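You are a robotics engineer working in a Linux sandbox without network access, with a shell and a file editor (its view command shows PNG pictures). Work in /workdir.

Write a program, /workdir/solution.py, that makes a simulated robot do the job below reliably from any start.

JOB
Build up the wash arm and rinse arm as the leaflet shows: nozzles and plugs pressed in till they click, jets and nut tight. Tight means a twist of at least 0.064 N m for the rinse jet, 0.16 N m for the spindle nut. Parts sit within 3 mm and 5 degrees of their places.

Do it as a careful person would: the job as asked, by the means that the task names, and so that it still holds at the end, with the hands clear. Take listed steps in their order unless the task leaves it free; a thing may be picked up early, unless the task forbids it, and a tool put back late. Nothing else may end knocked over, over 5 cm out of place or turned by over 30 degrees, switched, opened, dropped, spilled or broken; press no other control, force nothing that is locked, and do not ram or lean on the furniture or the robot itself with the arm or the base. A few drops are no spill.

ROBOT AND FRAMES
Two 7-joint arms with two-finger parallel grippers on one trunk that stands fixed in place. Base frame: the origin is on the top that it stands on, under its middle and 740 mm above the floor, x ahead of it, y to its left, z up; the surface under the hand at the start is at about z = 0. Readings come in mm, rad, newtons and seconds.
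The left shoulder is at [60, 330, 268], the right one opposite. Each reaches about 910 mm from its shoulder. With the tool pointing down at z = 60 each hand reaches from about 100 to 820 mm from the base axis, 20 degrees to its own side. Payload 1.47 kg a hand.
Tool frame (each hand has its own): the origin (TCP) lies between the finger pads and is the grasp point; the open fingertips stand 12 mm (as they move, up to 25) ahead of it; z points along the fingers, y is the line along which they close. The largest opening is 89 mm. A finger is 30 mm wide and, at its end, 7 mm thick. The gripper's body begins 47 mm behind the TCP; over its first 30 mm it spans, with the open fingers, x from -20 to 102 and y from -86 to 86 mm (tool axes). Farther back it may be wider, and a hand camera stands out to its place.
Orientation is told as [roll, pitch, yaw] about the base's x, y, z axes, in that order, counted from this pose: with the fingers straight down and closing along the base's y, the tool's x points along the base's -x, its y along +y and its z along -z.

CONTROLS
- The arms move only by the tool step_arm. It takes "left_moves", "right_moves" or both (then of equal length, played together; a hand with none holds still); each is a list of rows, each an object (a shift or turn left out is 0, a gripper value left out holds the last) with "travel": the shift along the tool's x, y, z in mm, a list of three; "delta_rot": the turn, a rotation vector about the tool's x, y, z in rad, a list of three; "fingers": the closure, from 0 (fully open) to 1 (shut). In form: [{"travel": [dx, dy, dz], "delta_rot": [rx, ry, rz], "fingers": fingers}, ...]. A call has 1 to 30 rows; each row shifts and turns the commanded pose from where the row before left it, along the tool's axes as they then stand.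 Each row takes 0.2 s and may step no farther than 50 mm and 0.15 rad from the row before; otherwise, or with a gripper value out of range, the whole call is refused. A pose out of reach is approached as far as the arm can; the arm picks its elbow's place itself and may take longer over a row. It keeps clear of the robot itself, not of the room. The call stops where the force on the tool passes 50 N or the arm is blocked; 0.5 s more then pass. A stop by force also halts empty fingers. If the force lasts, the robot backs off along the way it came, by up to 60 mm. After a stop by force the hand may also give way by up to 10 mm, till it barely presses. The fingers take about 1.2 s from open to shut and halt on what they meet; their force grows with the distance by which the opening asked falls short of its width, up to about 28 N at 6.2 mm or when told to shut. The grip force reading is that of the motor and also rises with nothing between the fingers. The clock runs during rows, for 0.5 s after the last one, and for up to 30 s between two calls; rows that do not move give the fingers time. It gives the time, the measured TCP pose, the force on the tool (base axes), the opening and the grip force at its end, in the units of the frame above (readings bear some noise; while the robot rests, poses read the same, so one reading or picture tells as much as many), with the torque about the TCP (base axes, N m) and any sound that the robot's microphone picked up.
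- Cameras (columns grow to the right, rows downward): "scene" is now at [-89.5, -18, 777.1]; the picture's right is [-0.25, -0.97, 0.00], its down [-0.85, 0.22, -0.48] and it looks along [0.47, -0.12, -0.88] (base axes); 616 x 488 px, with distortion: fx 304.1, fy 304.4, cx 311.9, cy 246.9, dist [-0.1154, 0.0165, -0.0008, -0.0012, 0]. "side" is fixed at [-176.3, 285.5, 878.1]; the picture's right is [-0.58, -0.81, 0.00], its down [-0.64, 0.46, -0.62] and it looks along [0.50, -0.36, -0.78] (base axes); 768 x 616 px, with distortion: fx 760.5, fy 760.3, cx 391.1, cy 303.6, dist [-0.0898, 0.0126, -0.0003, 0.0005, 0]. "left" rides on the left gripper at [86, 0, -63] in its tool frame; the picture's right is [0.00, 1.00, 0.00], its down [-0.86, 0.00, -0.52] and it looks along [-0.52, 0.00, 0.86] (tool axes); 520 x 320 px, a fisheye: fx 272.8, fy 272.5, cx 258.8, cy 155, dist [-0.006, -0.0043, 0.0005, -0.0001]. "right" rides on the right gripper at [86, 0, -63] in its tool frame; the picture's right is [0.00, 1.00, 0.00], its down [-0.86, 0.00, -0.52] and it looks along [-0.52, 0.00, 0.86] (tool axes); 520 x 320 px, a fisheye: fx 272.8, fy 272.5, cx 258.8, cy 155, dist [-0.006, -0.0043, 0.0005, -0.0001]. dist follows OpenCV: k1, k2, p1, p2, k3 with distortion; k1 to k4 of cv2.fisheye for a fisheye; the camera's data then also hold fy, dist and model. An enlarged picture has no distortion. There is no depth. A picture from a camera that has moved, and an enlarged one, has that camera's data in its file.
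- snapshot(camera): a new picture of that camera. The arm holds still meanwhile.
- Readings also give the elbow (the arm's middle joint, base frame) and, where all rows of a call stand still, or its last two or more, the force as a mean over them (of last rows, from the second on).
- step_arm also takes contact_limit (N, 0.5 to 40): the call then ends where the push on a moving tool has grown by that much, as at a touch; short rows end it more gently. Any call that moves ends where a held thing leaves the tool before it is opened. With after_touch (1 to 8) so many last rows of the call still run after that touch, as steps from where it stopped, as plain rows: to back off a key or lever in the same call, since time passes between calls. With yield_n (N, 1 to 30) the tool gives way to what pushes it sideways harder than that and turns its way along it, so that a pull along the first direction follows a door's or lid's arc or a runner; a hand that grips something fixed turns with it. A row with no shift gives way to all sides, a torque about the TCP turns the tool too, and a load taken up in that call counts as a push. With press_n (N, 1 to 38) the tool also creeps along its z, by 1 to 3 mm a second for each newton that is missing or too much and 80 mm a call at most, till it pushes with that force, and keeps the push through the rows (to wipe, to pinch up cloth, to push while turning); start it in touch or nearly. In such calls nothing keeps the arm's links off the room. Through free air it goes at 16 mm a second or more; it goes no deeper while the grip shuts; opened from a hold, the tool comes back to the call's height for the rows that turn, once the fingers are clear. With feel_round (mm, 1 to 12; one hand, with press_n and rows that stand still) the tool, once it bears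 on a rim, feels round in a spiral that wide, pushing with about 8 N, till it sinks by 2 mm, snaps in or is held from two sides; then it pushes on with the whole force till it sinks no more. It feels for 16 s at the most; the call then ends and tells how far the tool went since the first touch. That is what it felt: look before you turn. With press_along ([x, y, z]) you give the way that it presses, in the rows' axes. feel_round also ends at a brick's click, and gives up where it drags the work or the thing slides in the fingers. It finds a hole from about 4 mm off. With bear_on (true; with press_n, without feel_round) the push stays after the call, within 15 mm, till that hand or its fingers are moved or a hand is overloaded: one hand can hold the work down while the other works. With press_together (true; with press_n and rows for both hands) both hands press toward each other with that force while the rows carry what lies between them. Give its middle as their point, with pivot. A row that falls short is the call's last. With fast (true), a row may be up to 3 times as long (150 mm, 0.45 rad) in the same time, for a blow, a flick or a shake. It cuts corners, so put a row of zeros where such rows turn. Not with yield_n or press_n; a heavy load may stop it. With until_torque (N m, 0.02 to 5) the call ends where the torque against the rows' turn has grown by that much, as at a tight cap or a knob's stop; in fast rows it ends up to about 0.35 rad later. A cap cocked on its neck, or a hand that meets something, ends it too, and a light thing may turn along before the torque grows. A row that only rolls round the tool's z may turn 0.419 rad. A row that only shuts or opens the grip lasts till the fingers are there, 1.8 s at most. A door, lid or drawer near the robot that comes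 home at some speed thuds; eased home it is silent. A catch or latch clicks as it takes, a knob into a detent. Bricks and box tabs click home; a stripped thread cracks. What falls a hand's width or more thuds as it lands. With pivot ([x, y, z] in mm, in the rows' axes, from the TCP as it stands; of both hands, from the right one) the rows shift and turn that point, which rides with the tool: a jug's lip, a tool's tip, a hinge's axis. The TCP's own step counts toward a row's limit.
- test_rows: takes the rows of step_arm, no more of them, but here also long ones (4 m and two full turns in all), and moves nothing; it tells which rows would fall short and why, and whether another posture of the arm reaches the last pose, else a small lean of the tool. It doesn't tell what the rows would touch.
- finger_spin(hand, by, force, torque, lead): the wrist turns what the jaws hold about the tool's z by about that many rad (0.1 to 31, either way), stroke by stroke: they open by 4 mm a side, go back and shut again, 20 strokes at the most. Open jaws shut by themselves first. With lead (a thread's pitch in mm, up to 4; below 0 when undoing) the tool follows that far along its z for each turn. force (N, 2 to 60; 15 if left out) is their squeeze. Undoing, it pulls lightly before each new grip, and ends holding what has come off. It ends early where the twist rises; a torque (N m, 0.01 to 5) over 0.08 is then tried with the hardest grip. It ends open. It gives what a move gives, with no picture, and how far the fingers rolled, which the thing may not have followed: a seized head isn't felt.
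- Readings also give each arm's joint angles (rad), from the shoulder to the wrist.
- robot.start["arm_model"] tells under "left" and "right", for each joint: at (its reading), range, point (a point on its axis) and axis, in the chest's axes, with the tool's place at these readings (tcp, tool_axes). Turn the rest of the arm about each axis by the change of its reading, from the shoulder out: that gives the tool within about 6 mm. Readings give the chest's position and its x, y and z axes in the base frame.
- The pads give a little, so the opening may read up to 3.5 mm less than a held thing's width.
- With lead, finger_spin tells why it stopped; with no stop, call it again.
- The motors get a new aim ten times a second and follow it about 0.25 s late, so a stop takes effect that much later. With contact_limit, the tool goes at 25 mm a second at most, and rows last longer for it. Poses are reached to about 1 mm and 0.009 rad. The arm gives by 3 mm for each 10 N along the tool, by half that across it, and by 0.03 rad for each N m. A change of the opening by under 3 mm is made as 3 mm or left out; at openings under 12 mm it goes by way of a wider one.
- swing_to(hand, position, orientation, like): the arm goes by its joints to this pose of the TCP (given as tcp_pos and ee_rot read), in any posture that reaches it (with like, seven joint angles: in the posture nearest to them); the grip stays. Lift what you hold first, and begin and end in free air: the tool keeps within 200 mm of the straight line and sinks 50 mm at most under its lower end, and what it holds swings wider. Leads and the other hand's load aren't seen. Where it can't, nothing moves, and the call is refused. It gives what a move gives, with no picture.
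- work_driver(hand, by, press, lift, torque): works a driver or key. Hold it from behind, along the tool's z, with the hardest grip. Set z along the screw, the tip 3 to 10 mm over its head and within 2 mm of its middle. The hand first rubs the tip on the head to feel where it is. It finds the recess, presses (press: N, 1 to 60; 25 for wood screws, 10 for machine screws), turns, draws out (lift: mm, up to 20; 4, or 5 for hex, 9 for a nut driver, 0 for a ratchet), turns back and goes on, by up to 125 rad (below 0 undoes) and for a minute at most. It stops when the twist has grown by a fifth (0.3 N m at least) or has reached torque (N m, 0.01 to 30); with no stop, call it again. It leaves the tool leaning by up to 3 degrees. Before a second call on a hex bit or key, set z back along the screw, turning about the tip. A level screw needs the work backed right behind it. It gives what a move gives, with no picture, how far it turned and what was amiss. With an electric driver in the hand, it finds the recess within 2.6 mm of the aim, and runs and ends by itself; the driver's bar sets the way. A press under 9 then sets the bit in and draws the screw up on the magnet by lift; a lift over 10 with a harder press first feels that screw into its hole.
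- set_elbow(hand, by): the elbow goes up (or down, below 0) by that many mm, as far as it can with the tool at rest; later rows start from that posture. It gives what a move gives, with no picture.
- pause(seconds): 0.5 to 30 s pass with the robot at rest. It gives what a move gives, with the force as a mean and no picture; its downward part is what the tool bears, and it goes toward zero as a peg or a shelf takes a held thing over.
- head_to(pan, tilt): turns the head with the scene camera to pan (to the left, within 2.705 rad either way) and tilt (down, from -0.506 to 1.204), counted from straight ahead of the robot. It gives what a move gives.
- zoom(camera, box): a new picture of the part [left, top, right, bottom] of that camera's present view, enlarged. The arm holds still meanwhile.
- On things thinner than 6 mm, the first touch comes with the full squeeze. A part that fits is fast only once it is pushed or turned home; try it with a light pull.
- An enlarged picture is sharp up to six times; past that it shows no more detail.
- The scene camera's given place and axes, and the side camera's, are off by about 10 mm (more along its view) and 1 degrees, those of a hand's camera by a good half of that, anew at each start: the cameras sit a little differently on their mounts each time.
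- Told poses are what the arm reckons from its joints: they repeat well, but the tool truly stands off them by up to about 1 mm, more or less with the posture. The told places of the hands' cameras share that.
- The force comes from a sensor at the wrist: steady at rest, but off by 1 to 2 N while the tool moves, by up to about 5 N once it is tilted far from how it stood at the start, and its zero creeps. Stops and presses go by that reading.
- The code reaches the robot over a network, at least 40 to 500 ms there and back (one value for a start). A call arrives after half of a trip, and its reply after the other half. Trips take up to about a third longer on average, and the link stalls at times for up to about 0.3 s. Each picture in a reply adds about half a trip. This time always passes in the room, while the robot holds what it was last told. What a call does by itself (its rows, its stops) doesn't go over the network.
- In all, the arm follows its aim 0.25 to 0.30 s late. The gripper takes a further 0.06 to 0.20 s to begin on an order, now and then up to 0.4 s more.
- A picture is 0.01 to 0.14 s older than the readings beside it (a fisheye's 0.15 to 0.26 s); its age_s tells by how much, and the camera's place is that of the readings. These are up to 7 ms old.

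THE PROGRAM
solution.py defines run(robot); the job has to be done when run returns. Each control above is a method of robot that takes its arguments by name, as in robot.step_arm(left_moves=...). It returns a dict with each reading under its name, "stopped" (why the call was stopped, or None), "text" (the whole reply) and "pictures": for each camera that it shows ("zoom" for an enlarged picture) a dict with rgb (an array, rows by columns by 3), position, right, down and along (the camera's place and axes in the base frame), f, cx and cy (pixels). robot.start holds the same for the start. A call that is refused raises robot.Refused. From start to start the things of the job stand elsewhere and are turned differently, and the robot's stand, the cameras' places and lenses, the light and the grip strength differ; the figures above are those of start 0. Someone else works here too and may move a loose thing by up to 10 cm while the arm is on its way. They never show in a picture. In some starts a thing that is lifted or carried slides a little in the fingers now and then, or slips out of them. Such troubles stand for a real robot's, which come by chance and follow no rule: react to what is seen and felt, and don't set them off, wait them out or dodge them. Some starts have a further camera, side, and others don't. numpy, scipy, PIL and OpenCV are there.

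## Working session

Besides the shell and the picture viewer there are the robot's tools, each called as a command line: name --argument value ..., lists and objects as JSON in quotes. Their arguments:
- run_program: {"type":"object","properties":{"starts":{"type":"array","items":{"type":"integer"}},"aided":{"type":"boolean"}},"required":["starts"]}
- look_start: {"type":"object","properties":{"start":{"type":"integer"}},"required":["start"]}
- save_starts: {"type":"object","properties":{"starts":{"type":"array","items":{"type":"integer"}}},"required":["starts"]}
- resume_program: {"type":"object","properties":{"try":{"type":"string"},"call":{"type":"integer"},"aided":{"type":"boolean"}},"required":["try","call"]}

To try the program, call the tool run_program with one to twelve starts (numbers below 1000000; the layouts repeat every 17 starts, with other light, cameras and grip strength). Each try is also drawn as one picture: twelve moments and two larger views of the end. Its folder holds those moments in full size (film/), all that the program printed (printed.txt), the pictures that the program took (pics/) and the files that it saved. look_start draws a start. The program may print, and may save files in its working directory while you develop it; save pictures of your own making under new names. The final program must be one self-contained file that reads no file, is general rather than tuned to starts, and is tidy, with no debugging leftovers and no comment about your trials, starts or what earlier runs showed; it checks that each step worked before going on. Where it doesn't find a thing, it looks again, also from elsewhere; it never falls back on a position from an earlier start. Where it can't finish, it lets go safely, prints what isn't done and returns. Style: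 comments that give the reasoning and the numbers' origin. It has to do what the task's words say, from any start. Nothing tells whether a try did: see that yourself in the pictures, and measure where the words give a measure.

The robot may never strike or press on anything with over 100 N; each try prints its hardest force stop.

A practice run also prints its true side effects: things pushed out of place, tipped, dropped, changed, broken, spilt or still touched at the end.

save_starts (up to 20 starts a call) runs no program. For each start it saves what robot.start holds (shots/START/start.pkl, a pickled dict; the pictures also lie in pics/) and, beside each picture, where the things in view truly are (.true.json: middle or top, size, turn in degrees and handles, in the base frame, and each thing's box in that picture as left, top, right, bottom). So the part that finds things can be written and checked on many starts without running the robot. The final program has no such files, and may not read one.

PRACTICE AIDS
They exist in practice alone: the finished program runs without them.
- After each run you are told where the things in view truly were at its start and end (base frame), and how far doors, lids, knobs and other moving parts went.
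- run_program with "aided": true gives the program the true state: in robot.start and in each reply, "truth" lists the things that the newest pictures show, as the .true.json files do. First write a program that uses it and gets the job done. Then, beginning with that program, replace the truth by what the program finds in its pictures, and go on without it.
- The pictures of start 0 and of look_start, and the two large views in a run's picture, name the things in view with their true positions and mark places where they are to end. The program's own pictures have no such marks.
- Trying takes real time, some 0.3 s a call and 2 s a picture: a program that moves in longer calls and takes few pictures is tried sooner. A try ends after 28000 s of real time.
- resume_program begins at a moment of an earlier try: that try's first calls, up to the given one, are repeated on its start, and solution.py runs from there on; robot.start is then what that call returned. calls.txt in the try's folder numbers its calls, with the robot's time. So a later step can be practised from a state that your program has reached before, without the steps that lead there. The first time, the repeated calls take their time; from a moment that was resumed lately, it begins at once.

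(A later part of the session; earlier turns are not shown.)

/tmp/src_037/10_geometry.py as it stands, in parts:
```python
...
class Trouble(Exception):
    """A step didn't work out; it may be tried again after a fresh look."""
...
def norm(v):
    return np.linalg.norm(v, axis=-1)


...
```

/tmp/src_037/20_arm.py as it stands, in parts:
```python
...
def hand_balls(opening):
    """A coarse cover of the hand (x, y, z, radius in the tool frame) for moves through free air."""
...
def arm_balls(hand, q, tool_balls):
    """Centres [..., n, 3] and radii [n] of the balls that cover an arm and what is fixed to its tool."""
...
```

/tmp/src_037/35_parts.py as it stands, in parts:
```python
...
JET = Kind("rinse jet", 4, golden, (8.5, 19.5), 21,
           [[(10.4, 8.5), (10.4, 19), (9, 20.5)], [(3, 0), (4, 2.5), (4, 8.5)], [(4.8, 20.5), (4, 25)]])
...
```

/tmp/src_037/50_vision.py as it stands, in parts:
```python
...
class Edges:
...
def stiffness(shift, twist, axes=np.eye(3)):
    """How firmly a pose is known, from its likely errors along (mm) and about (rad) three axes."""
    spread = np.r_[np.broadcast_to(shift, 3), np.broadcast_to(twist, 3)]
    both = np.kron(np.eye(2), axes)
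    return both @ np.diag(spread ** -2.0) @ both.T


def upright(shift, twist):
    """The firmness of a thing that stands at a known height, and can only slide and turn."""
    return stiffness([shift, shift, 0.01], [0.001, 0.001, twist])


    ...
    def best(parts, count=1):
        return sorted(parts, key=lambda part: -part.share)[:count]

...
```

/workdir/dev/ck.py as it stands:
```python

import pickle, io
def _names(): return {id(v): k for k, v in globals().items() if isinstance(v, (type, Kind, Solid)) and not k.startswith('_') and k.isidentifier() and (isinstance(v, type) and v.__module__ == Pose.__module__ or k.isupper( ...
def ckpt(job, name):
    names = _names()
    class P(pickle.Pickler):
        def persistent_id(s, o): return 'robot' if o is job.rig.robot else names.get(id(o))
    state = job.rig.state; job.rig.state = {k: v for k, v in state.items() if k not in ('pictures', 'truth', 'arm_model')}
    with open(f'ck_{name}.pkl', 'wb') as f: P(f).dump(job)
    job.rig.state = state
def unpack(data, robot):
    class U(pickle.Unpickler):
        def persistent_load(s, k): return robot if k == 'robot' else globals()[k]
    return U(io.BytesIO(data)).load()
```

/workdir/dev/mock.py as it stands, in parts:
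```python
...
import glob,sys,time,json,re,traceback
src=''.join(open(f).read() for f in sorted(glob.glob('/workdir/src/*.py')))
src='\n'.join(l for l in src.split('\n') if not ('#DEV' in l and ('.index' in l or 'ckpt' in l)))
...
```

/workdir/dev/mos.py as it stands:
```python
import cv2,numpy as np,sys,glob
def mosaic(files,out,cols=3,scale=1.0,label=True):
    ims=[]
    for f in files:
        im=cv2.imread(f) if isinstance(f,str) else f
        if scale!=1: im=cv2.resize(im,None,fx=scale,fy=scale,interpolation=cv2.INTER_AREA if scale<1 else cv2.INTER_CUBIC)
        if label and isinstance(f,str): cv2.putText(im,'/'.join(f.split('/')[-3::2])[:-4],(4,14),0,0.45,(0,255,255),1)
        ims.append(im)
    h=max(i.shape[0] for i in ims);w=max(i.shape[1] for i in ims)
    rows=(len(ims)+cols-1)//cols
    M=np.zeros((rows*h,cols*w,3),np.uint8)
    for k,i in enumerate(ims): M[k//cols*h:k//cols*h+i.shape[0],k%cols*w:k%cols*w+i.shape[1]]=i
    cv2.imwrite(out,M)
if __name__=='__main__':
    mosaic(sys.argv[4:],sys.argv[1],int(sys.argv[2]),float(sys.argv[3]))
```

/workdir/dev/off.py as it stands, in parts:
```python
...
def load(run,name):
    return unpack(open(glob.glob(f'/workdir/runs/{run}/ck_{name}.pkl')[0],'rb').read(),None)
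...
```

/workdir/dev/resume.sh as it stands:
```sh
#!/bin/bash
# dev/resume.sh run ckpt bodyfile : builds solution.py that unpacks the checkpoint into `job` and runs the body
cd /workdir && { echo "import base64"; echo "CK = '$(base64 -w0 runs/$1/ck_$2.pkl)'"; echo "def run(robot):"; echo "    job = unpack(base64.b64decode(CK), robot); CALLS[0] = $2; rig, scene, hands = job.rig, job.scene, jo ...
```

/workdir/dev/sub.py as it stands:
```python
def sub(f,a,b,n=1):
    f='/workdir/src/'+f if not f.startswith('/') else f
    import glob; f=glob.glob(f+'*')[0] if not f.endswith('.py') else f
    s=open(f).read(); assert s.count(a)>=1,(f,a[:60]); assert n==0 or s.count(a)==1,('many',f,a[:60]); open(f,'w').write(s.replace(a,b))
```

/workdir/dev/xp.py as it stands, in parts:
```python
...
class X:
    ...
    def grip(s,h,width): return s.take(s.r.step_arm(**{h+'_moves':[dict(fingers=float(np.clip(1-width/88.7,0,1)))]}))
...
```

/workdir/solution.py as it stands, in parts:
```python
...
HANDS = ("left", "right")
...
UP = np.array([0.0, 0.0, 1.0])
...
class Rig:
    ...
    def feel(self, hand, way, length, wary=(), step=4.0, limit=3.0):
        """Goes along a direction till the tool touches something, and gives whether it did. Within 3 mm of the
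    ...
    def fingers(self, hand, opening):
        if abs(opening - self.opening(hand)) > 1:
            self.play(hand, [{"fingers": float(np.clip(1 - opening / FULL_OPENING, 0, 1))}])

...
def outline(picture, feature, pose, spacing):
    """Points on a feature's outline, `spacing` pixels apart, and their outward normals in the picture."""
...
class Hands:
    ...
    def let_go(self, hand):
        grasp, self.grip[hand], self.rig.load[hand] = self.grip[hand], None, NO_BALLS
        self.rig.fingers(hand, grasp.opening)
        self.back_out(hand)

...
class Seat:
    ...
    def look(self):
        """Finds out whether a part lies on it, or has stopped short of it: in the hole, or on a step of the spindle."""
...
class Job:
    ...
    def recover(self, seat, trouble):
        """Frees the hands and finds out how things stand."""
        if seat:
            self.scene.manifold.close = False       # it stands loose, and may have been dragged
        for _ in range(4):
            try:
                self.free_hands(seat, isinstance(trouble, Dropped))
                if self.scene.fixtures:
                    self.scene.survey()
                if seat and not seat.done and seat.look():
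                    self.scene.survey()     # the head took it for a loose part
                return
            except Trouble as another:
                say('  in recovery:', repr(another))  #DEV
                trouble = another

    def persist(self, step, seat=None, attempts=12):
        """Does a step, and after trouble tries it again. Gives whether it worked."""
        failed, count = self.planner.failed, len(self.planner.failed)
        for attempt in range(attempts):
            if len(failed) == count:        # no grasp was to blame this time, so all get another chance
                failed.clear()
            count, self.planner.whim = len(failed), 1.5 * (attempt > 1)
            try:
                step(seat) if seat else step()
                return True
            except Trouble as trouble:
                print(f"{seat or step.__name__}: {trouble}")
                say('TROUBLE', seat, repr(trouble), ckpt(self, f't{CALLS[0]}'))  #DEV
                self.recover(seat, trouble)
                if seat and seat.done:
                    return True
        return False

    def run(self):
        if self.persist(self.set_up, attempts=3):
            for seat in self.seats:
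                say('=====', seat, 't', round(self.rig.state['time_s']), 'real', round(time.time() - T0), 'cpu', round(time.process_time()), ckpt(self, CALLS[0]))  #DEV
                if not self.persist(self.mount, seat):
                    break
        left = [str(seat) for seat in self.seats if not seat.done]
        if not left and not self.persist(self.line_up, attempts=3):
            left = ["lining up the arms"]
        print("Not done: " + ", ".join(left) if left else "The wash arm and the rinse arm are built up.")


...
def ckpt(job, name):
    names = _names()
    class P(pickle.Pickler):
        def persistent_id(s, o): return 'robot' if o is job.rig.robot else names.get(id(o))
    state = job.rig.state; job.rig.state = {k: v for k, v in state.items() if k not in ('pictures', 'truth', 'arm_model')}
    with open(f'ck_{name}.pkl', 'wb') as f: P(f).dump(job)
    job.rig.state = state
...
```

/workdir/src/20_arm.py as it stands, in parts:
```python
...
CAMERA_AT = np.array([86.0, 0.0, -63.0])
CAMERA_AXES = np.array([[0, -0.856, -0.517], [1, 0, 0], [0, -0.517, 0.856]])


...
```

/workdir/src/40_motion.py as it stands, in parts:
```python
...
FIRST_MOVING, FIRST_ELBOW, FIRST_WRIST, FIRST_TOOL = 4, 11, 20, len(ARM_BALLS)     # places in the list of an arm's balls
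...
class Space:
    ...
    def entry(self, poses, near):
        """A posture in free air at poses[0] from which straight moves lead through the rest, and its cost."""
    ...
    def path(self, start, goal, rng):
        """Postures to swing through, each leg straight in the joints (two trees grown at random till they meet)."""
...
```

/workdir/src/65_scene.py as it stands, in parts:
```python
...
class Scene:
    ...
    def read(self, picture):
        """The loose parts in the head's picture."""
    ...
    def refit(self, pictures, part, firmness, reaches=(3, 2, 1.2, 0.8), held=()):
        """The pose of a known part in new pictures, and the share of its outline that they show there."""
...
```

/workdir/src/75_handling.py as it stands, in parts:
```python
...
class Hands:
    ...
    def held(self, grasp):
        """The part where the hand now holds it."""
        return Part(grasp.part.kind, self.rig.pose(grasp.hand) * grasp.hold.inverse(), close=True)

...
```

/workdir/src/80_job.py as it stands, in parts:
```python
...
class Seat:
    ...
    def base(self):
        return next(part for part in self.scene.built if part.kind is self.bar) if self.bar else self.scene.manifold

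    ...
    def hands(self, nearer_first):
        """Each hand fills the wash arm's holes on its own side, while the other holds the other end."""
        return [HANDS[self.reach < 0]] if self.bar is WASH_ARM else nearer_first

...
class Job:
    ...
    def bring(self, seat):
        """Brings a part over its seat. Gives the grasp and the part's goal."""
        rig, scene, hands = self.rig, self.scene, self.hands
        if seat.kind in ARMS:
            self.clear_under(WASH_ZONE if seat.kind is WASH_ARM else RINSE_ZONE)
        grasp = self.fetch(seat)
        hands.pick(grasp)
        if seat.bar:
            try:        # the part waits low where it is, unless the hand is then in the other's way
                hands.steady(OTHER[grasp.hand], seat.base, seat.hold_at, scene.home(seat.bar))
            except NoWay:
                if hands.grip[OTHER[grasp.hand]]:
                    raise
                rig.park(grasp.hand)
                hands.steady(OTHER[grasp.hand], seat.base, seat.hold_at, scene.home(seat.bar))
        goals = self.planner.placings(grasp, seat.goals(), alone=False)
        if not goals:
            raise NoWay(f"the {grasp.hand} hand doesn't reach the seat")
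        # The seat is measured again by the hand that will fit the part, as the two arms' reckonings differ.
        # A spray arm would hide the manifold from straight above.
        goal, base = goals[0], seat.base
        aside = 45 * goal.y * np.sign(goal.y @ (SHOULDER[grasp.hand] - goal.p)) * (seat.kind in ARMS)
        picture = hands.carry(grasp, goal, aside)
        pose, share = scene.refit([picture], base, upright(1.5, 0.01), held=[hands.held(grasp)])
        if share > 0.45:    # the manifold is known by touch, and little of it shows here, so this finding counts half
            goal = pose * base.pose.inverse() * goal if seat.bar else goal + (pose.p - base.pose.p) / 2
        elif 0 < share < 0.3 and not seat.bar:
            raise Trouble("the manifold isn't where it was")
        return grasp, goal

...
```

```bash
cd /workdir && python3 - <<'E'
exec(open('/workdir/dev/sub.py').read())
sub('80','''        pose, share = scene.refit([picture], base, upright(1.5, 0.01), held=[hands.held(grasp)])
''','''        # A jet is heavy enough to tip the rinse arm within its bore's play, which lifts the other end by up to 4 mm.
        firmness = stiffness([1.2, 1.2, 0.01], [0.001, 0.02, 0.01], base.pose.R) if seat.kind is JET else upright(1.5, 0.01)
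        pose, share = scene.refit([picture], base, firmness, held=[hands.held(grasp)])
''')
E
cat src/10_geometry.py src/60_looking.py src/90_main.py
```

```text
from contextlib import suppress
from functools import lru_cache
from itertools import islice, product

import cv2
import numpy as np
from scipy import fft, ndimage
from scipy.optimize import least_squares
from scipy.spatial.transform import Rotation

HANDS = ("left", "right")
OTHER = {"left": "right", "right": "left"}
UP = np.array([0.0, 0.0, 1.0])
TOOL_DOWN = np.diag([-1.0, 1.0, -1.0])


class Trouble(Exception):
    """A step didn't work out; it may be tried again after a fresh look."""


class NoWay(Trouble):
    """No posture or path was found; nothing has moved."""


class Dropped(Trouble):
    """A part has left the fingers."""


# ---------------------------------------------------------------- geometry

def norm(v):
    return np.linalg.norm(v, axis=-1)


def unit(v):
    v = np.asarray(v, float)
    return v / np.maximum(norm(v), 1e-12)[..., None]


def level(v):
    return np.asarray(v) * [1.0, 1.0, 0.0]


def wrap(angle, period=2 * np.pi):
    return (angle + period / 2) % period - period / 2


def heading(v):
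    return np.arctan2(v[1], v[0])


def toward(angle):
    return np.array([np.cos(angle), np.sin(angle), 0.0])


def angle_between(a, b):
    return np.arccos(np.clip(unit(a) @ unit(b), -1, 1))


def turn(vector):
    return cv2.Rodrigues(np.array(vector, float))[0]


def turn_of(matrix):
    return Rotation.from_matrix(matrix).as_rotvec()


def shortest_turn(a, b):
    """The least rotation that takes direction a to direction b."""
    axis = np.cross(unit(a), unit(b))
    if norm(axis) < 1e-9:
        axis = np.cross(a, np.eye(3)[np.argmin(np.abs(a))])
    return turn(unit(axis) * angle_between(a, b))


def about_z(a):
    c, s = np.cos(a), np.sin(a)
    m = np.zeros(np.shape(a) + (3, 3))
    m[..., 0, 0], m[..., 0, 1], m[..., 1, 0], m[..., 1, 1], m[..., 2, 2] = c, -s, s, c, 1
    return m


def about_y(a):
    c, s = np.cos(a), np.sin(a)
    m = np.zeros(np.shape(a) + (3, 3))
    m[..., 0, 0], m[..., 0, 2], m[..., 2, 0], m[..., 2, 2], m[..., 1, 1] = c, s, -s, c, 1
    return m


def aim(yaw, pitch=0.0, roll=0.0):
    """Tool axes, from degrees. At 0 the fingers point down and the camera looks forward;
    a pitch above 0 swings the fingers forward and the camera down, one below 0 lifts the camera."""
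    yaw, pitch, roll = np.radians([yaw, pitch, roll])
    return about_z(yaw) @ about_y(-pitch) @ turn([roll, 0, 0]) @ TOOL_DOWN


class Pose:
    """A place p and axes R (as columns). Calling it takes points from its frame to the outer one."""

    def __init__(self, p, R=None):
        self.p = np.array(p, float)
        self.R = np.eye(3) if R is None else np.array(R, float)

    def __call__(self, points):
        return np.asarray(points, float) @ self.R.T + self.p

    def __mul__(self, other):
        return Pose(self(other.p), self.R @ other.R)

    def __add__(self, shift):
        return Pose(self.p + shift, self.R)

    def local(self, points):
        return (np.asarray(points, float) - self.p) @ self.R

    def inverse(self):
        return Pose(-self.R.T @ self.p, self.R.T)

    def turned(self, rotation, pivot):
        return Pose(pivot + rotation @ (self.p - pivot), rotation @ self.R)

    x = property(lambda self: self.R[:, 0])
    y = property(lambda self: self.R[:, 1])
    z = property(lambda self: self.R[:, 2])


class Solid:
    """A box, or a cylinder along z, between the corners low and high in the frame of a pose."""

    def __init__(self, low, high, pose=None, cylinder=False):
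        low, high = np.array(low, float), np.array(high, float)
        self.pose = (pose or Pose([0, 0, 0])) * Pose((low + high) / 2)
        self.half, self.cylinder = np.abs(high - low) / 2, cylinder

    def moved(self, pose):
        return Solid(-self.half, self.half, pose * self.pose, self.cylinder)

    def grown(self, margin):
        return Solid(-self.half - margin, self.half + margin, self.pose, self.cylinder)

    def distance(self, points):
        """Signed distance of points from the surface."""
        c = np.abs(self.pose.local(points))
        if self.cylinder:
            d = [np.hypot(c[..., 0], c[..., 1]) - self.half[0], c[..., 2] - self.half[2]]
        else:
            d = [c[..., i] - self.half[i] for i in range(3)]
        return np.sqrt(sum(np.maximum(e, 0) ** 2 for e in d)) + np.minimum(np.maximum.reduce(d), 0)

    def outward(self, point):
        """The direction from the surface to a point."""
        return unit(self.distance(point + np.eye(3)) - self.distance(point - np.eye(3)))

    def skin(self, spacing):
        """Points all over the surface."""
        grid = np.stack(np.meshgrid(*[np.linspace(-1, 1, 2 + int(2 * h / spacing)) for h in self.half]), -1).reshape(-1, 3)
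        grid = grid[np.abs(grid).max(1) > 0.999]
        if self.cylinder:
            grid[:, :2] = unit(grid[:, :2]) * np.abs(grid[:, :2]).max(1, keepdims=True)
        return self.pose(grid * self.half)


BALL = unit(Solid([-1, -1, -1], [1, 1, 1]).skin(0.9))      # points all over a ball of radius 1


def cylinder(radius, low, high, pose=None):
    return Solid([-radius, -radius, low], [radius, radius, high], pose, True)


def nearest(solids, point):
    return min(solids, key=lambda solid: solid.distance(point))


def apart(points, solids, least):
    """Whether all points are at least so far from all solids."""
    points = points.reshape(-1, 3)
    low, high = points.min(0) - least, points.max(0) + least
    for solid in solids:
        reach = np.abs(solid.pose.R) @ solid.half
        if (solid.pose.p - reach < high).all() and (solid.pose.p + reach > low).all():
            near = points[points[:, 2] < solid.pose.p[2] + reach[2] + least]
            if solid.distance(near).min() < least:
                return False
    return True



# ---------------------------------------------------------------- looking

def corners(solid):
    return solid.pose(np.array(list(np.ndindex(2, 2, 2))) * 2 * solid.half - solid.half)


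def view_pose(target, axes, distance, aside=24.0):
    """The tool pose from which the hand's camera has a target at some distance, `aside` degrees off the fingers' direction."""
    sight = axes @ [-np.sin(np.radians(aside)), 0, np.cos(np.radians(aside))]
    return Pose(target - distance * sight - axes @ CAMERA_AT, axes)


class Eyes:
    """Takes pictures, and calibrates the cameras on the bench."""

    def __init__(self, rig):
        self.rig, self.bench = rig, None
        self.cameras = {name: Camera(name, rig.robot.start["pictures"][name]) for name in ("scene",) + HANDS}
        self.seat = {hand: rig.pose(hand).inverse() * told_pose(rig.robot.start["pictures"][hand]) for hand in HANDS}
        self.head = None

    def told(self, name):
        return self.head if name == "scene" else self.rig.pose(name) * self.seat[name]

    def zoom(self, name, box):
        camera = self.cameras[name]
        data = self.rig.call("zoom", camera=name, box=[int(v) for v in box])["pictures"]["zoom"]
        rgb = cv2.GaussianBlur(data["rgb"].astype(np.float32), (0, 0), 0.9) / camera.white.astype(np.float32)
        picture = Picture(rgb, told_pose(data) * camera.mount, data["f"], [data["cx"], data["cy"]])
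        picture.hidden = picture.cover(self.robot_bodies(name), 4)
        return picture

    def robot_bodies(self, name):
        """The robot's own parts that may come into a camera's view, each as a set of points."""
        bodies = [corners(MAST[0].grown(3))] if name == "scene" else []
        for hand in HANDS:
            solids = finger_solids(self.rig.opening(hand)) + ([] if hand == name else BODY_SOLIDS)
            bodies += [self.rig.pose(hand)(corners(solid)) for solid in solids]
            if hand != name:
                bodies += [centre + radius * BALL for centre, radius in zip(*arm_balls(hand, self.rig.joints(hand), NO_BALLS))]
        return bodies

    def shoot(self, name, target, radius):
        """An enlarged picture of what lies within `radius` of a point."""
        camera = self.cameras[name]
        seen = (self.told(name) * camera.mount).local(target)
        middle, half = camera.pixels(seen)[0], camera.matrix[0, 0] * np.arctan(radius / norm(seen))
        half = min(half, min(camera.size) / 2 - 1)
        middle = np.clip(middle, half, np.array(camera.size) - half)
        if name in HANDS:
            self.rig.rest(name, 1)      # a hand's picture is up to 0.26 s old
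        return self.zoom(name, np.r_[middle - half, middle + half])

    def view(self, hand, target, radius, distance, slant, solids, unlike=None):
        """A hand's picture of a place, from the nearest pose whose line of sight is free of the solids, slants from
        the vertical by so many degrees (from, to), and differs by 30 degrees from that of the picture `unlike`."""
        now = self.rig.pose(hand)
        poses = [view_pose(target, aim(yaw, pitch), distance, aside) for yaw in range(0, 360, 30)
                 for pitch in (0, -20, -40, -60, 15) for aside in (14, 28, 42) if slant[0] <= abs(pitch + aside) <= slant[1]]
        poses.sort(key=lambda p: norm(p.p - now.p) + 120 * norm(turn_of(now.R.T @ p.R)) + 250 * (1 + p.z[2]))
        for pose in poses + [pose + 70 * unit(pose(CAMERA_AT) - target) for pose in poses]:      # farther off, if it has to be
            sight = unit(pose(CAMERA_AT) - target)
            if unlike and angle_between(sight, unlike.pose.p - target) < np.radians(30):
                continue
            if not apart(target + np.arange(25, distance, 6)[:, None] * sight, solids, 12):
                continue
            try:
                self.rig.go(hand, pose)
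            except NoWay:
                continue
            return self.shoot(hand, target, radius)
        raise NoWay(f"the {hand} camera has no view of this place")

    def panorama(self):
        """The whole work place from the head, out of six enlarged pictures."""
        camera, pictures = self.cameras["scene"], []
        for x in (-135, 110):
            for y in (-410, 0, 410):
                patch = self.bench(corners(Solid([x - 135, y - 215, 0], [x + 135, y + 215, 30])))
                uv = camera.pixels((self.head * camera.mount).local(patch))
                pictures.append(self.zoom("scene", np.r_[np.maximum(uv.min(0), 0), np.minimum(uv.max(0), camera.size)]))
        return overhead(pictures, *self.bounds(), 1.4)

    def bounds(self):
        return self.bench.p + [-280, -630, 0], self.bench.p + [260, 620, 0]

    def find_bench(self):
        """Finds the blue mat; the head camera's told place is good for about 25 mm on the table."""
        self.rig.call("head_to", pan=0.0, tilt=1.1)
        self.rig.call("pause", seconds=0.5)
        self.head = told_pose(self.rig.call("snapshot", camera="scene")["pictures"]["scene"])
        picture = self.zoom("scene", [0, 0, *self.cameras["scene"].size])
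        picture.hidden[:] = 0
        mat = find_rectangle(picture, bluish, 2 * MAT.half[:2], MAT_TOP, [380, 0], 260, np.radians(np.arange(-30, 31)))
        self.set_bench(Pose(level(mat.p), mat.R), margin=25)

    def set_bench(self, bench, margin=0.0):
        self.bench = bench
        self.rig.room = MAST + [solid.moved(bench).grown(margin) for solid in SURROUNDINGS]

    def rack_edges(self, picture, side):
        rack = RACKS[side].moved(self.bench)
        found = find_rectangle(picture, not_bluish, 2 * rack.half[:2], RACK_TOP, rack.pose.p, 45, [heading(rack.pose.x)])
        start = Pose(level(found.p - self.bench.R @ RACKS[side].pose.p), self.bench.R)
        middle = Pose(RACKS[side].pose.p)
        return fit([(picture, picture.hidden)], [Feature([middle.local(corners(RACKS[side]))], not_bluish, 3)], start * middle,
                   stiffness(10, 0.03), (8, 4, 2, 1.2, 0.8))

    def calibrate_hand(self, hand):
        """The rack on the hand's side is seen with the wrist turned several ways and from two heights. Only the
        camera's true seat and the rack's true place make all these views agree."""
        camera, rack = self.cameras[hand], RACKS[hand].moved(self.bench)
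        size, views = rack.half[0], []
        for yaw, pitch, distance in ((0, 0, 290), (-70, 0, 200), (-130, -10, 260), (-20, -22, 220), (60, 0, 260), (120, 0, 200)):
            try:
                self.rig.go(hand, view_pose(rack.pose.p, aim(yaw * MIRROR[hand], pitch), distance + size - 60, 28))
            except NoWay:
                continue
            picture = self.shoot(hand, rack.pose.p, size * 1.45 + (15 if views else 35))
            seen, share, (edges,) = self.rack_edges(picture, hand)
            if share > 0.5:
                views.append((picture, edges))
                rack = Solid(-rack.half, rack.half, Pose([*seen.p[:2], rack.pose.p[2]], rack.pose.R))
        if len(views) < 3:
            raise Trouble(f"the {hand} camera doesn't find its rack")

        def placed(x):
            return Pose(rack.pose.p + [x[6], x[7], 0], about_z(x[8] / 100) @ rack.pose.R)

        def misses(x):
            change = Pose(x[:3], turn(x[3:6] / 100))
            return np.concatenate([e.weights * e.misses(p.pose * change.inverse() * p.pose.inverse() * placed(x))
                                   for p, e in views] + [0.03 * x[:6]])

        x = least_squares(misses, np.zeros(9), loss="soft_l1", f_scale=0.3).x
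        x = least_squares(misses, x, loss="cauchy", f_scale=0.2).x
        camera.mount = camera.mount * Pose(x[:3], turn(x[3:6] / 100))
        camera.white = camera.white * np.median([self.white_of(p, placed(x), rack.half) for p, _ in views], 0)
        print(hand, x, np.median(np.abs(misses(x))), len(views), camera.white)  #DEV
        return placed(x).p

    @staticmethod
    def white_of(picture, pose, half):
        """The colour of a rack's top, scaled so that it comes out as 200 in each channel."""
        points = pose(np.random.default_rng(0).uniform(-0.8, 0.8, (1, 200, 3)) * [half[0], half[1], 0] + [0, 0, half[2]])
        return np.median(picture.sample(picture.rgb, picture.project(points))[0], 0) / 200

    def calibrate(self):
        places = {hand: self.calibrate_hand(hand) for hand in HANDS}
        for hand in HANDS:
            self.rig.park(hand)
        plan = {hand: RACKS[hand].pose.p for hand in HANDS}
        axes = about_z(heading(places["left"] - places["right"]) - heading(plan["left"] - plan["right"]))
        self.set_bench(Pose(level(np.mean([places[hand] - axes @ plan[hand] for hand in HANDS], 0)), axes))
        print('bench', self.bench.p, heading(self.bench.x), norm(places["left"] - places["right"]) - norm(plan["left"] - plan["right"]))  #DEV

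        camera, picture = self.cameras["scene"], self.panorama()
        features = [Feature([corners(MAT)], bluish, 8)] + [Feature([corners(rack)], not_bluish, 3) for rack in RACKS.values()]
        yaws, fits = np.radians(range(-4, 5)) + heading(axes[:, 0]), []
        for height in range(-45, 46, 15):       # the camera is most off along its view, which changes the mat's size
            mat = find_rectangle(picture, bluish, 2 * MAT.half[:2], MAT_TOP + height, self.bench.p, 60, yaws)
            fits.append(fit([(picture, picture.hidden)], features, mat + -MAT_TOP * UP, stiffness(15, 0.03), (12, 8, 4, 2, 1.5, 1.5)))
        seen, share, _ = max(fits, key=lambda entry: entry[1])
        camera.mount = self.head.inverse() * self.bench * seen.inverse() * self.head
        camera.white = self.white_of(picture, seen * RACKS["left"].pose, RACKS["left"].half)
        print('head', camera.mount.p, turn_of(camera.mount.R) * 100, share, camera.white)  #DEV


def run(robot):
    Job(robot).run()
```

```bash
cd /workdir && cat > src/00_head.py <<'E'
"""Builds up the wash arm and the rinse arm on their manifold, in the leaflet's order.

The hands' cameras are calibrated on the racks and the head's camera on the mat. The head surveys the bench, and a
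hand's camera then measures each part by fitting its outline. A part that lies on its side or its head is stood up
first. Rings and arms are centred on the spindle by touch. Nozzles and plugs are pressed in till they click, and the
jets are turned to a torque, while the other hand holds the arm; the nut comes last. Each step is checked by sight,
force or sound, and after trouble it is tried again from a fresh look.

Lengths are in mm, forces in N and angles in rad unless degrees are named. Places are in the base frame.
"""
E
python3 - <<'E'
exec(open('/workdir/dev/sub.py').read())
sub('10','''    """A part has left the fingers."""

''','''    """A part has left the fingers."""


# A picture that makes no sense may show up as an error in the numerics; that too calls for a fresh look.
SETBACKS = (Trouble, ValueError, IndexError, cv2.error)

''')
sub('80','''            except Trouble as another:
''','''            except SETBACKS as another:
''')
sub('80','''            except Trouble as trouble:
                print(f"{seat or step.__name__}: {trouble}")
                print('TROUBLE', seat, repr(trouble), ckpt(self, f't{CALLS[0]}'))  #DEV
''','''            except SETBACKS as trouble:
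                print(f"{seat or step.__name__}: {trouble}")
                print('TROUBLE', seat, repr(trouble), ckpt(self, f't{CALLS[0]}'), '' if isinstance(trouble, Trouble) else traceback.format_exc())  #DEV
''')
sub('80','''    def run(self):
''','''    def give_up(self):
        """What a hand still holds is lowered till it rests on something, and let go there."""
        for hand in HANDS:
            if self.hands.grip[hand]:
                with suppress(Trouble):
                    self.rig.feel(hand, -UP, self.rig.pose(hand).p[2])
                    self.hands.let_go(hand)

    def run(self):
''')
sub('80','''        print("Not done: " + ", ".join(left) if left else "The wash arm and the rinse arm are built up.")''','''        if left:
            self.give_up()
        print("Not done: " + ", ".join(left) if left else "The wash arm and the rinse arm are built up.")''')
E
cat > dev/final.sh <<'E'
#!/bin/bash
# the tidy program: src without the #DEV lines
cd /workdir && python3 - <<'P'
import glob,re,ast
s=''.join(l for f in sorted(glob.glob('src/*.py')) for l in open(f) if '#DEV' not in l)
s=re.sub(r'\n{4,}','\n\n\n',s)
s=re.sub(r'\n+(# -{20,})',r'\n\n\n\1',s).rstrip('\n')+'\n'
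ast.parse(s); open('solution.py','w').write(s)
P
E
chmod +x dev/final.sh && dev/final.sh && wc solution.py && python3 - <<'E'
import ast,re,collections
s=open('/workdir/solution.py').read(); t=ast.parse(s)
words=collections.Counter(re.findall(r'[A-Za-z_]\w*',re.sub(r'#.*','',s)))
names=set()
for n in ast.walk(t):
    if isinstance(n,(ast.FunctionDef,ast.ClassDef)): names.add(n.name)
    if isinstance(n,ast.alias): names.add(n.asname or n.name)
    if isinstance(n,ast.Name) and isinstance(n.ctx,ast.Store): names.add(n.id)
    if isinstance(n,ast.Attribute) and isinstance(n.ctx,ast.Store): names.add(n.attr)
print('once:',[n for n in names if words[n]<2])
# locals/args never read
for f in ast.walk(t):
    if isinstance(f,ast.FunctionDef):
        st={n.id for n in ast.walk(f) if isinstance(n,ast.Name) and isinstance(n.ctx,ast.Store)}|{a.arg for a in f.args.args}
        ld={n.id for n in ast.walk(f) if isinstance(n,ast.Name) and isinstance(n.ctx,ast.Load)}
        u=st-ld-{'_','self'}
        if u: print(f.name,u)
print('long lines',sum(len(l)>130 for l in s.split('\n')),max(len(l) for l in s.split('\n')))
E
cat dev/mock.py | head -60
```

```text
  2565  17125 137271 solution.py
once: ['__add__', '__str__', '__call__', 'CAMERA_AXES', '__mul__']
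calibrate {'share'}
long lines 27 146
# kinematic mock: python3 dev/mock.py layout...   (tests planning and job logic only)
import glob,sys,time,json,re,traceback
src=''.join(open(f).read() for f in sorted(glob.glob('/workdir/src/*.py')))
src='\n'.join(l for l in src.split('\n') if not ('#DEV' in l and ('.index' in l or 'ckpt' in l)))
V='-v' in sys.argv
exec(re.sub(r'\bprint\((.*#DEV)',r'say(\1',src))
np.set_printoptions(precision=1,suppress=True,linewidth=170)
def say(*a):
    if V or a[0] in ('blocker of',): print('   ',*a)
class Refused(Exception): pass
class Robot:
    Refused=Refused
    def __init__(s):
        s.q={h:PARKING[2].copy() for h in HANDS}; s.w={h:88.7 for h in HANDS}; s.t=0; s.start=s.reply(); s.job=None; s.calls=0
    def reply(s,stopped=None,text='',**k):
        r=dict(text=text,stopped=stopped,**k)
        for h in HANDS:
            T=tool_pose(h,s.q[h]); r[h+'_tcp_pos']=T.p; r[h+'_ee_rot']=Rotation.from_matrix(T.R@TOOL_DOWN).as_euler('xyz'); r[h+'_joint angles']=s.q[h]; r[h+'_gripper_width']=s.w[h]; r[h+'_contact_force']=[0,0,0]; r[h+'_gripper_force']=0
        return r
    def swing_to(s,hand,like,**k): s.t+=1.5+np.abs(s.q[hand]-like).max(); s.calls+=1; s.q[hand]=np.array(like); return s.reply()
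    def finger_spin(s,**k): s.t+=80; return s.reply('rose to the torque',**{'fingers rolled':34})
    def step_arm(s,**k):
        s.calls+=1
        for h in HANDS:
            rows=k.get(h+'_moves',[]); s.t+=0.2*len(rows)+0.45
            for row in rows:
                T=tool_pose(h,s.q[h]); assert norm(np.array(row.get('travel',[0,0,0.])))<=50 and (norm(np.array(row.get('delta_rot',[0,0,0.])))<=0.15 or 'travel' not in row)
                if 'fingers' in row:
                    g=s.job.hands.grip[h]; s.w[h]=max(88.7*(1-row['fingers']),g.width if g else 0); continue
                if row==STILL: continue
                p=follow(h,s.q[h],T*Pose(row.get('travel',[0,0,0]),turn(row.get('delta_rot',[0,0,0]))))
                if p is None: raise RuntimeError('row fails '+h+str(s.q[h]))
                s.q[h]=p[-1]
        return s.reply(text='heard: snap' if 'left_moves' in k and 'right_moves' in k else '')
K={k.name:k for k in SMALL_KINDS+ARMS}
def layout(n,rng):
    T=json.load(open(f'/workdir/shots/{n}/pics/000_scene.true.json'))['things']; parts=[]
    m=[t for t in T if 'manifold' in t['name']][0]; bench=Pose([320,-50,0] if n==4 else m['centre'][:2]+[0])
    for t in T:
        if t['name'] in K:
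            k=K[t['name']]; R=about_z(np.radians(t['yaw']))@turn(np.radians(t['tilt'])*np.eye(3)[0 if k in ARMS else 1]); h=k.points[:,2]
            p=Pose(np.array(t['centre'])-R@[0,0,(h.min()+h.max())/2],R)
            if t['tilt'] in (0,90,180) and k not in ARMS: p=rest_on(k,R,p.p,min((0,8,10),key=lambda f:abs(f-p(k.points)[:,2].min())))
            parts.append(Part(k,p))
    return bench,Part(MANIFOLD,Pose(m['centre'][:2]+[0],about_z(np.radians(-5 if n==4 else 0))),close=True),parts
def trial(n):
    rng=np.random.default_rng(n); robot=Robot(); bench,man,parts=layout(n%17,rng)
    def init(s,rig): s.rig=rig; s.head=None
    Eyes.__init__=init; Eyes.find_bench=lambda s:s.set_bench(bench); Eyes.calibrate=lambda s:None
    Eyes.shoot=lambda s,name,t,r:Picture(np.zeros((4,4,3),np.float32),s.rig.pose(name)*Pose(CAMERA_AT,CAMERA_AXES),100,[2,2])
    def survey(s):
        if s.manifold: return
        s.manifold=man; s.loose=parts; s.update_work()
        for k in (NUT,JET,JET,JET,JET):
            while 1:
                p=bench([rng.uniform(-190,90),rng.uniform(-410,-150),0]); f=s.floor(p); lying=k is JET and rng.random()<0.3
                a=Part(k,rest_on(k,about_z(rng.uniform(0,7))@about_y(np.pi/2*lying),p,f))
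                if f<=8 and apart(np.concatenate([x.skin(4) for x in a.solids()]),[x for o in parts for x in o.solids()]+s.fixtures[:-2]+man.solids(),4) and apart(a.pose(k.points),s.fixtures[-2:],-0.1): parts.append(a); break
    def inspect(s,place):
        s.views(place,55,185)
```

```bash
cd /workdir && grep -h "\] head " runs/03[23]_*/trace.txt | sed -E 's/.*\] (0\.[0-9]{2})[0-9]* .*/\1/' | tr '\n' ' '; python3 - <<'E'
exec(open('/workdir/dev/sub.py').read())
sub('20','''CAMERA_AXES = np.array([[0, -0.856, -0.517], [1, 0, 0], [0, -0.517, 0.856]])
''','')
sub('/workdir/dev/mock.py','''class Refused(Exception): pass''','''CAMERA_AXES = np.array([[0, -0.856, -0.517], [1, 0, 0], [0, -0.517, 0.856]])
class Refused(Exception): pass''')
E
sed -n 60,100p dev/mock.py; grep -l CAMERA_AXES dev/*
```

```text
0.65 0.70 0.65 0.69 0.67 0.70 0.70 0.65 0.66 0.69 0.69 0.69 0.68 0.70 0.68 0.65 0.67 0.69 0.69 0.69 0.69 0.66 0.65 0.68     def inspect(s,place):
        s.views(place,55,185)
        for p in s.loose: p.close|=norm(level(p.pose.p-place))<45 and p.kind not in ARMS
    Scene.survey=survey; Scene.inspect=inspect; Scene.refit=lambda s,pics,part,*a,**k:(part.pose,1.0)
    Hands.centre=lambda s,g,t:None; Hands.is_fast=lambda s,h:True
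    def ease(s,hand,most,done=lambda:False):
        if not done(): s.bear(hand,4)
        return done()
    Hands.ease=ease
    globals()['fit']=lambda v,f,start,*a:(start,1.0,None)
    moves=[]; rel=Hands.relocate
    def relocate(s,g,goal): moves.append(f"{g.hand[0]}:{g.part.kind.name.split()[-1]}{g.part.tilt():.0f}>{abs(g.way.tilt):.0f}p{g.way.pitch}{'E' if g.way.by_ends else 'S'*(g.width!=g.part.kind.width)}"); rel(s,g,goal)
    Hands.relocate=relocate
    job=Job(robot); robot.job=job; job.set_up(); t0=time.time(); res='ok'
    try:
        for seat in job.seats:
            t1=time.time(); say('==',seat); job.mount(seat)
            if time.time()-t1>25: moves.append(f'[{seat} {time.time()-t1:.0f}s]')
    except Exception as e:
        res=f'FAIL at {seat}: {e!r}'
        if not isinstance(e,Trouble) or V: traceback.print_exc()
    Hands.relocate=rel; globals().update(job=job,seat=seat)
    print(n,res,f'cpu {time.time()-t0:.0f} sim {robot.t:.0f} calls {robot.calls}',' '.join(moves),flush=True)
for a in sys.argv[1:]:
    if a.isdigit(): trial(int(a))
def why(job,part,ways):
    P=job.planner; G=list(P.grasps(part,ways)); print('geometric',len(G),[(g.way.pitch,round(g.way.tilt),round(np.degrees(angle_between(g.tool().z,-UP)))) for g in G][:14])
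    for h in HANDS:
        for g in G[:6]:
            sp=job.rig.space(h,hand_balls(g.opening),alone=True); q=postures(h,g.tool()); n0=len(q)
            q=q[(np.abs(q[:, 0]) < 2.6) & (np.abs(q[:, 2]) < 2.4) & (q[:, 3] > 0.55)]
            c=sp.clearance(q,True) if len(q) else [-99]; hov=sp.above(g.approach())
            print(h,n0,len(q),'best clear %.0f'%np.max(c),q[np.argmax(c)] if len(q) else '', 'hover',hov.p-g.tool().p,'entry',sp.entry([hov,g.approach(),g.tool()],job.rig.joints(h))[1])
dev/mock.py
dev/xq.py
```

```bash
cd /workdir && python3 - <<'E'
exec(open('/workdir/dev/sub.py').read())
sub('60','''        seen, share, _ = max(fits, key=lambda entry: entry[1])
''','''        seen, share, _ = max(fits, key=lambda entry: entry[1])
        if share < 0.3:
            raise Trouble("the head's camera doesn't find the mat")
''')
E
(OMP_NUM_THREADS=1 timeout 570 python3 dev/mock.py 0 1 2 3 4 5 6 7 8 > /tmp/m1.txt 2>&1 &  OMP_NUM_THREADS=1 timeout 570 python3 dev/mock.py 9 10 11 12 13 14 15 16 > /tmp/m2.txt 2>&1; wait); cut -c1-220 /tmp/m1.txt /tmp/m2.txt
```

```text
0 ok cpu 40 sim 2087 calls 813 l:nozzle90>90p0E r:nozzle90>0p-60 l:nozzle90>90p0 l:nozzle90>0p-60 l:nozzle90>0p-60 l:nozzle90>90p0E l:nozzle90>0p34 l:nozzle90>90p0 l:nozzle90>0p-60 l:nozzle90>0p-56 r:jet90>0p-60
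    blocker of nozzle[164.9 300.2  18.4] t90 a-139 s1.00 : None
    blocker of nozzle[164.9 300.2  18.4] t90 a-139 s1.00 : None
    blocker of nozzle[164.9 300.2  18.4] t90 a-139 s1.00 : None
    blocker of nozzle[164.9 300.2  18.4] t90 a-139 s1.00 : None
    blocker of nozzle[164.9 300.2  18.4] t90 a-139 s1.00 : None
    blocker of nozzle[164.9 300.2  18.4] t90 a-139 s1.00 : None
    blocker of nozzle[164.9 300.2  18.4] t90 a-139 s1.00 : None
1 FAIL at wash nozzle at -140 mm: Trouble('no wash nozzle is to be had') cpu 146 sim 1035 calls 493 r:sleeve0>0p0 r:nut0>0p0 l:nozzle90>90p15 l:nozzle90>0p-60 l:nozzle90>90p34 l:nozzle90>0p-56 l:nozzle90>0p30 [wash nozzl
    blocker of jet[ 145.4 -388.5   14. ] t0 a-134 s1.00 : nut[ 203.3 -382.4   26.8] t0 a-33 s1.00?
    blocker of jet[ 145.4 -388.5   14. ] t0 a-134 s1.00 : nut[ 203.3 -382.4   26.8] t0 a-33 s1.00
2 ok cpu 111 sim 2408 calls 968 r:bush0>0p0 r:jet0>0p0 r:nozzle90>0p-60 l:nozzle90>90p-15 l:nozzle90>0p30 l:nozzle90>90p-15 l:nozzle90>0p-60 l:nozzle90>90p0 l:nozzle90>0p-60 l:nozzle90>0p-48 l:nozzle90>90p0E l:nozzle90>0
3 ok cpu 39 sim 2037 calls 788 r:sleeve0>0p0 l:nozzle0>0p0 r:bush180>110p-40 r:bush110>90p0 r:bush90>0p-60 l:nozzle90>90p0 l:nozzle90>0p30 l:nozzle90>90p0E l:nozzle90>0p-60 l:nozzle99>90p0 l:nozzle90>0p30 l:nozzle90>90p1
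    blocker of jet[ 152.6 -302.1   22. ] t0 a-38 s1.00 : jet[ 167.4 -330.6   22. ] t0 a-159 s1.00
4 ok cpu 90 sim 2322 calls 920 r:sleeve0>0p0 r:washer0>0p0 r:jet0>0p0 l:nozzle90>90p0 l:nozzle90>0p-60 l:nozzle90>90p15 l:nozzle90>0p-60 l:nozzle90>90p30 l:nozzle90>0p-56 l:nozzle90>90p0E l:nozzle90>90p15 r:nozzle90>0p-6
5 ok cpu 34 sim 1995 calls 778 r:bush0>0p0 l:nozzle0>0p0 r:nut0>0p0 l:nozzle90>0p-60 l:nozzle90>90p15 l:nozzle90>0p-56 l:nozzle90>90p-30 l:nozzle90>0p30 l:nozzle90>0p-60 l:plug0>0p0
6 ok cpu 36 sim 2143 calls 841 r:sleeve0>0p0 r:jet90>0p-60 l:nozzle90>0p-56 l:nozzle90>90p0E l:nozzle90>0p-60 l:nozzle90>90p0 r:nozzle90>0p30 l:nozzle99>90p0 r:nozzle90>0p30 l:nozzle90>90p-15 l:nozzle90>0p-60 l:nozzle90>
7 ok cpu 43 sim 2305 calls 909 r:sleeve0>0p0 l:nozzle90>90p0 r:nut0>0p0 r:jet0>0p0 r:jet0>0p15 l:nozzle90>0p-60 l:nozzle90>90p0E l:nozzle90>0p-60 l:nozzle90>90p0 r:nozzle90>0p-56 l:nozzle90>0p-56 l:nozzle90>90p0 l:nozzle
9 ok cpu 43 sim 2140 calls 838 r:bush0>0p0 r:sleeve0>0p0 l:nozzle90>0p-60 l:nozzle90>90p0 l:nozzle90>0p-56 l:nozzle90>0p-56 l:nozzle90>90p0E l:nozzle90>0p-60 l:nozzle90>0p-60 l:nozzle90>0p30 l:plug0>0p0 l:plug180>110p15 
10 ok cpu 48 sim 2320 calls 919 r:bush0>0p0 r:sleeve0>0p0 l:nozzle0>0p0 l:nozzle90>90p15 l:nozzle90>0p-60 l:nozzle90>90p-48 r:nozzle90>0p-60 l:nozzle90>90p15 l:nozzle90>90p15 l:nozzle90>0p34 l:nozzle90>0p30 l:nozzle90>90
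    blocker of nozzle[327.9 365.   11.5] t58 a-155 s1.00 : plug[314.  387.   17.8] t0 a-48 s1.00
11 ok cpu 42 sim 2288 calls 909 r:bush0>0p0 r:sleeve0>0p0 r:jet0>0p0 r:jet90>0p-60 r:jet90>0p-56 l:nozzle90>0p-60 l:nozzle90>0p-56 l:nozzle90>0p-48 l:nozzle90>90p-15 l:nozzle90>0p34 l:nozzle90>90p0E l:nozzle90>0p34 l:plu
12 ok cpu 41 sim 2236 calls 889 r:bush0>0p0 l:nozzle0>0p0 l:nozzle90>90p0 r:nozzle90>0p-60 l:nozzle90>90p0E l:nozzle90>0p-48 l:nozzle90>0p-60 l:nozzle90>90p0E l:nozzle90>0p-60 l:nozzle90>90p34 l:nozzle90>0p-60 l:plug0>0p
13 ok cpu 33 sim 1951 calls 739 r:bush0>0p0 r:washer0>0p0 r:nut0>0p0 l:nozzle90>90p0 l:nozzle90>0p-60 l:nozzle90>0p-56 l:nozzle90>0p-60 l:nozzle132>90p-15 l:nozzle90>0p-60 l:nozzle90>0p-60
Traceback (most recent call last):
  File "/workdir/dev/mock.py", line 76, in trial
    t1=time.time(); say('==',seat); job.mount(seat)
                                    ~~~~~~~~~^^^^^^
  File "<string>", line 2488, in mount
  File "<string>", line 2444, in bring
  File "<string>", line 2419, in fetch
  File "<string>", line 2382, in improve
  File "/workdir/dev/mock.py", line 71, in relocate
    def relocate(s,g,goal): moves.append(f"{g.hand[0]}:{g.part.kind.name.split()[-1]}{g.part.tilt():.0f}>{abs(g.way.tilt):.0f}p{g.way.pitch}{'E' if g.way.by_ends else 'S'*(g.width!=g.part.kind.width)}"); rel(s,g,goal)
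                                                                                                                                                                                                            ~~~^^^^^^^^^^
  File "<string>", line 2095, in relocate
  File "<string>", line 2019, in pick
  File "<string>", line 1972, in take
  File "<string>", line 868, in go
  File "<string>", line 762, in play
  File "<string>", line 762, in <genexpr>
  File "<string>", line 721, in call
  File "/workdir/dev/mock.py", line 33, in step_arm
    if p is None: raise RuntimeError('row fails '+h+str(s.q[h]))
                  ^^^^^^^^^^^^^^^^^^^^^^^^^^^^^^^^^^^^^^^^^^^^^^
RuntimeError: row fails left[ 0.4 -0.8  0.1  3.1  0.5  0.9  1.3]
    blocker of thrust[237. 113.  12.] t0 a169 s1.00 : rinse[193.  47.  20.] t5 a-116 s1.00?
    blocker of thrust[237. 113.  12.] t0 a169 s1.00 : rinse[193.  47.  20.] t0 a-116 s1.00
    blocker of nozzle[290.1 410.6  10.4] t90 a109 s1.00 : plug[307.  387.    8.3] t180 a-97 s1.00?
14 FAIL at wash nozzle at -140 mm: RuntimeError('row fails left[ 0.4 -0.8  0.1  3.1  0.5  0.9  1.3]') cpu 26 sim 1016 calls 482 l:arm0>0p30 r:bush0>0p0 r:sleeve0>0p0 l:nozzle90>90p0 l:nozzle90>0p-60 l:nozzle90>0p-60 l:no
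15 ok cpu 36 sim 2050 calls 791 r:bush0>0p0 r:sleeve0>0p0 r:nut0>0p0 l:nozzle90>0p-60 l:nozzle90>90p0 l:nozzle90>0p34 l:nozzle90>0p34 l:nozzle90>90p15 l:nozzle90>0p-60 l:nozzle90>0p-48 l:plug0>0p0 r:jet90>0p-60
16 ok cpu 42 sim 2197 calls 858 l:washer0>0p15 r:bush0>0p0 r:sleeve0>0p0 r:nut0>0p0 r:jet0>0p0 l:nozzle90>90p15 l:nozzle90>0p-60 l:nozzle90>90p0E l:nozzle90>0p-60 l:nozzle90>0p-60 l:nozzle90>90p0E r:nozzle90>0p-60 l:nozz
```

```bash
cd /workdir && grep -h "take .* nozzle\[1[5-9]" runs/*_start1/trace.txt runs/*_start35/trace.txt runs/*_start52/trace.txt | cut -c1-150; ls -d runs/*_start1 runs/*_start35 runs/*_start52; python3 - <<'E'
exec(open('/workdir/dev/off.py').read())
say=print
# nearest approach of tool balls to the columns in all recent runs
import os
for d in sorted(glob.glob('runs/03[23]_*')):
    if not os.path.exists(d+'/moves.pkl'): continue
    M=pickle.load(open(d+'/moves.pkl','rb')); best={}
    for m in M:
        s=m[3]
        if 'left_tcp_pos' not in s: continue
        B={h:arm_balls(h,np.array(s[h+'_joint angles']),hand_balls(s[h+'_gripper_width'])) for h in HANDS}
        for h in HANDS:
            for o in HANDS:
                c,r=B[h]; oc,orr=B[o]
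                D=norm(c[FIRST_TOOL:,None]-oc[None,:5])-r[FIRST_TOOL:,None]-orr[None,:5]
                k='own' if o==h else 'other'
                if D.min()<best.get(k,(99,))[0]: best[k]=(round(D.min(),1),m[0],h[0],[int(x) for x in np.unravel_index(D.argmin(),D.shape)])
    print(d[5:],{k:v for k,v in best.items() if v[0]<26})
E
```

```text
[440] take left nozzle[195.4 237.2  18.4] t90 a-154 s0.96 lean 30.0 (-60, 0, 20.8) spot [-0.   0.  22.5] 32.8 3.7
[643] take left nozzle[165.4 295.9  18.5] t90 a-45 s0.96 lean 30.0 (-60, 0, 20.8) spot [ 0.  -0.  22.5] 32.8 3.35
[811] take left nozzle[171.6 373.9  18.4] t90 a-64 s0.95 lean 56.0 (34, 0, 20.8) spot [-6.  0. 21.] 32.8 3.44
[883] take left nozzle[171.6 374.1  18.4] t90 a-64 s0.96 lean 56.0 (34, 0, 20.8) spot [-6.  0. 21.] 32.8 3.45
[956] take left nozzle[171.6 374.1  18.4] t90 a-64 s0.96 lean 56.0 (34, 0, 20.8) spot [-6. -0. 21.] 32.8 3.58
[1022] take left nozzle[171.5 373.9  18.4] t90 a-64 s0.95 lean 56.0 (34, 0, 20.8) spot [-6. -0. 21.] 32.8 4.15
[1085] take left nozzle[171.5 374.1  18.4] t90 a-64 s0.98 lean 56.0 (34, 0, 20.8) spot [-6. -0. 21.] 32.8 3.86
[1154] take left nozzle[171.5 374.2  18.4] t90 a-64 s0.99 lean 56.0 (34, 0, 20.8) spot [-6. -0. 21.] 32.8 3.89
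[1225] take left nozzle[171.6 374.   18.3] t90 a-64 s0.96 lean 56.0 (34, 0, 20.8) spot [-6.  0. 21.] 32.8 3.73
[1298] take left nozzle[171.5 374.   18.4] t90 a-64 s0.96 lean 56.0 (34, 0, 20.8) spot [-6.  0. 21.] 32.8 3.98
[385] take left nozzle[194.8 237.3  18.5] t90 a-154 s0.96 lean 15.0 (-15, -90, 20.8) spot [-5.5  0.  17.5] 32.8 1.54
[663] take left nozzle[165.1 296.5  18.5] t90 a-45 s0.98 lean 30.0 (-60, 0, 20.8) spot [ 1.5 -0.  24. ] 32.8 4.36
[752] take right nozzle[171.4 373.9  18.3] t90 a-64 s0.94 lean 56.0 (34, 0, 20.8) spot [-6. -0. 21.] 32.8 3.36
[789] take left nozzle[171.2 374.1  18.3] t90 a-64 s0.94 lean 30.0 (0, 90, 26.0) spot [ 8.  0. 18.] 38.0 2.59
runs/004_start1
runs/023_start1
runs/030_start1
runs/031_start1
runs/032_start35
runs/033_start52
032_start34 {'own': (np.float64(15.7), 1267, 'r', [1, 4])}
032_start35 {'own': (np.float64(13.0), 954, 'l', [7, 2])}
032_start37 {}
032_start38 {'own': (np.float64(18.2), 910, 'l', [11, 2])}
032_start40 {'own': (np.float64(12.9), 1418, 'r', [1, 3])}
032_start41 {'own': (np.float64(12.0), 1518, 'r', [11, 2])}
032_start43 {'own': (np.float64(13.6), 898, 'l', [11, 2]), 'other': (np.float64(25.5), 827, 'r', [2, 2])}
032_start45 {'own': (np.float64(18.3), 1251, 'r', [2, 4])}
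032_start46 {'own': (np.float64(24.0), 835, 'l', [11, 1])}
032_start48 {'own': (np.float64(17.8), 1464, 'r', [2, 3]), 'other': (np.float64(15.0), 1200, 'r', [2, 0])}
032_start49 {}
032_start50 {'own': (np.float64(11.7), 510, 'l', [2, 3])}
033_start51 {}
033_start52 {'own': (np.float64(25.1), 672, 'l', [5, 0]), 'other': (np.float64(16.7), 758, 'r', [11, 1])}
033_start53 {}
033_start54 {}
033_start56 {}
033_start57 {'other': (np.float64(15.8), 1201, 'l', [1, 3])}
033_start59 {}
033_start60 {}
033_start61 {'own': (np.float64(23.4), 1288, 'r', [2, 2])}
033_start62 {'own': (np.float64(20.8), 1808, 'r', [1, 4])}
033_start64 {}
033_start65 {'other': (np.float64(25.0), 1217, 'r', [0, 1])}
```

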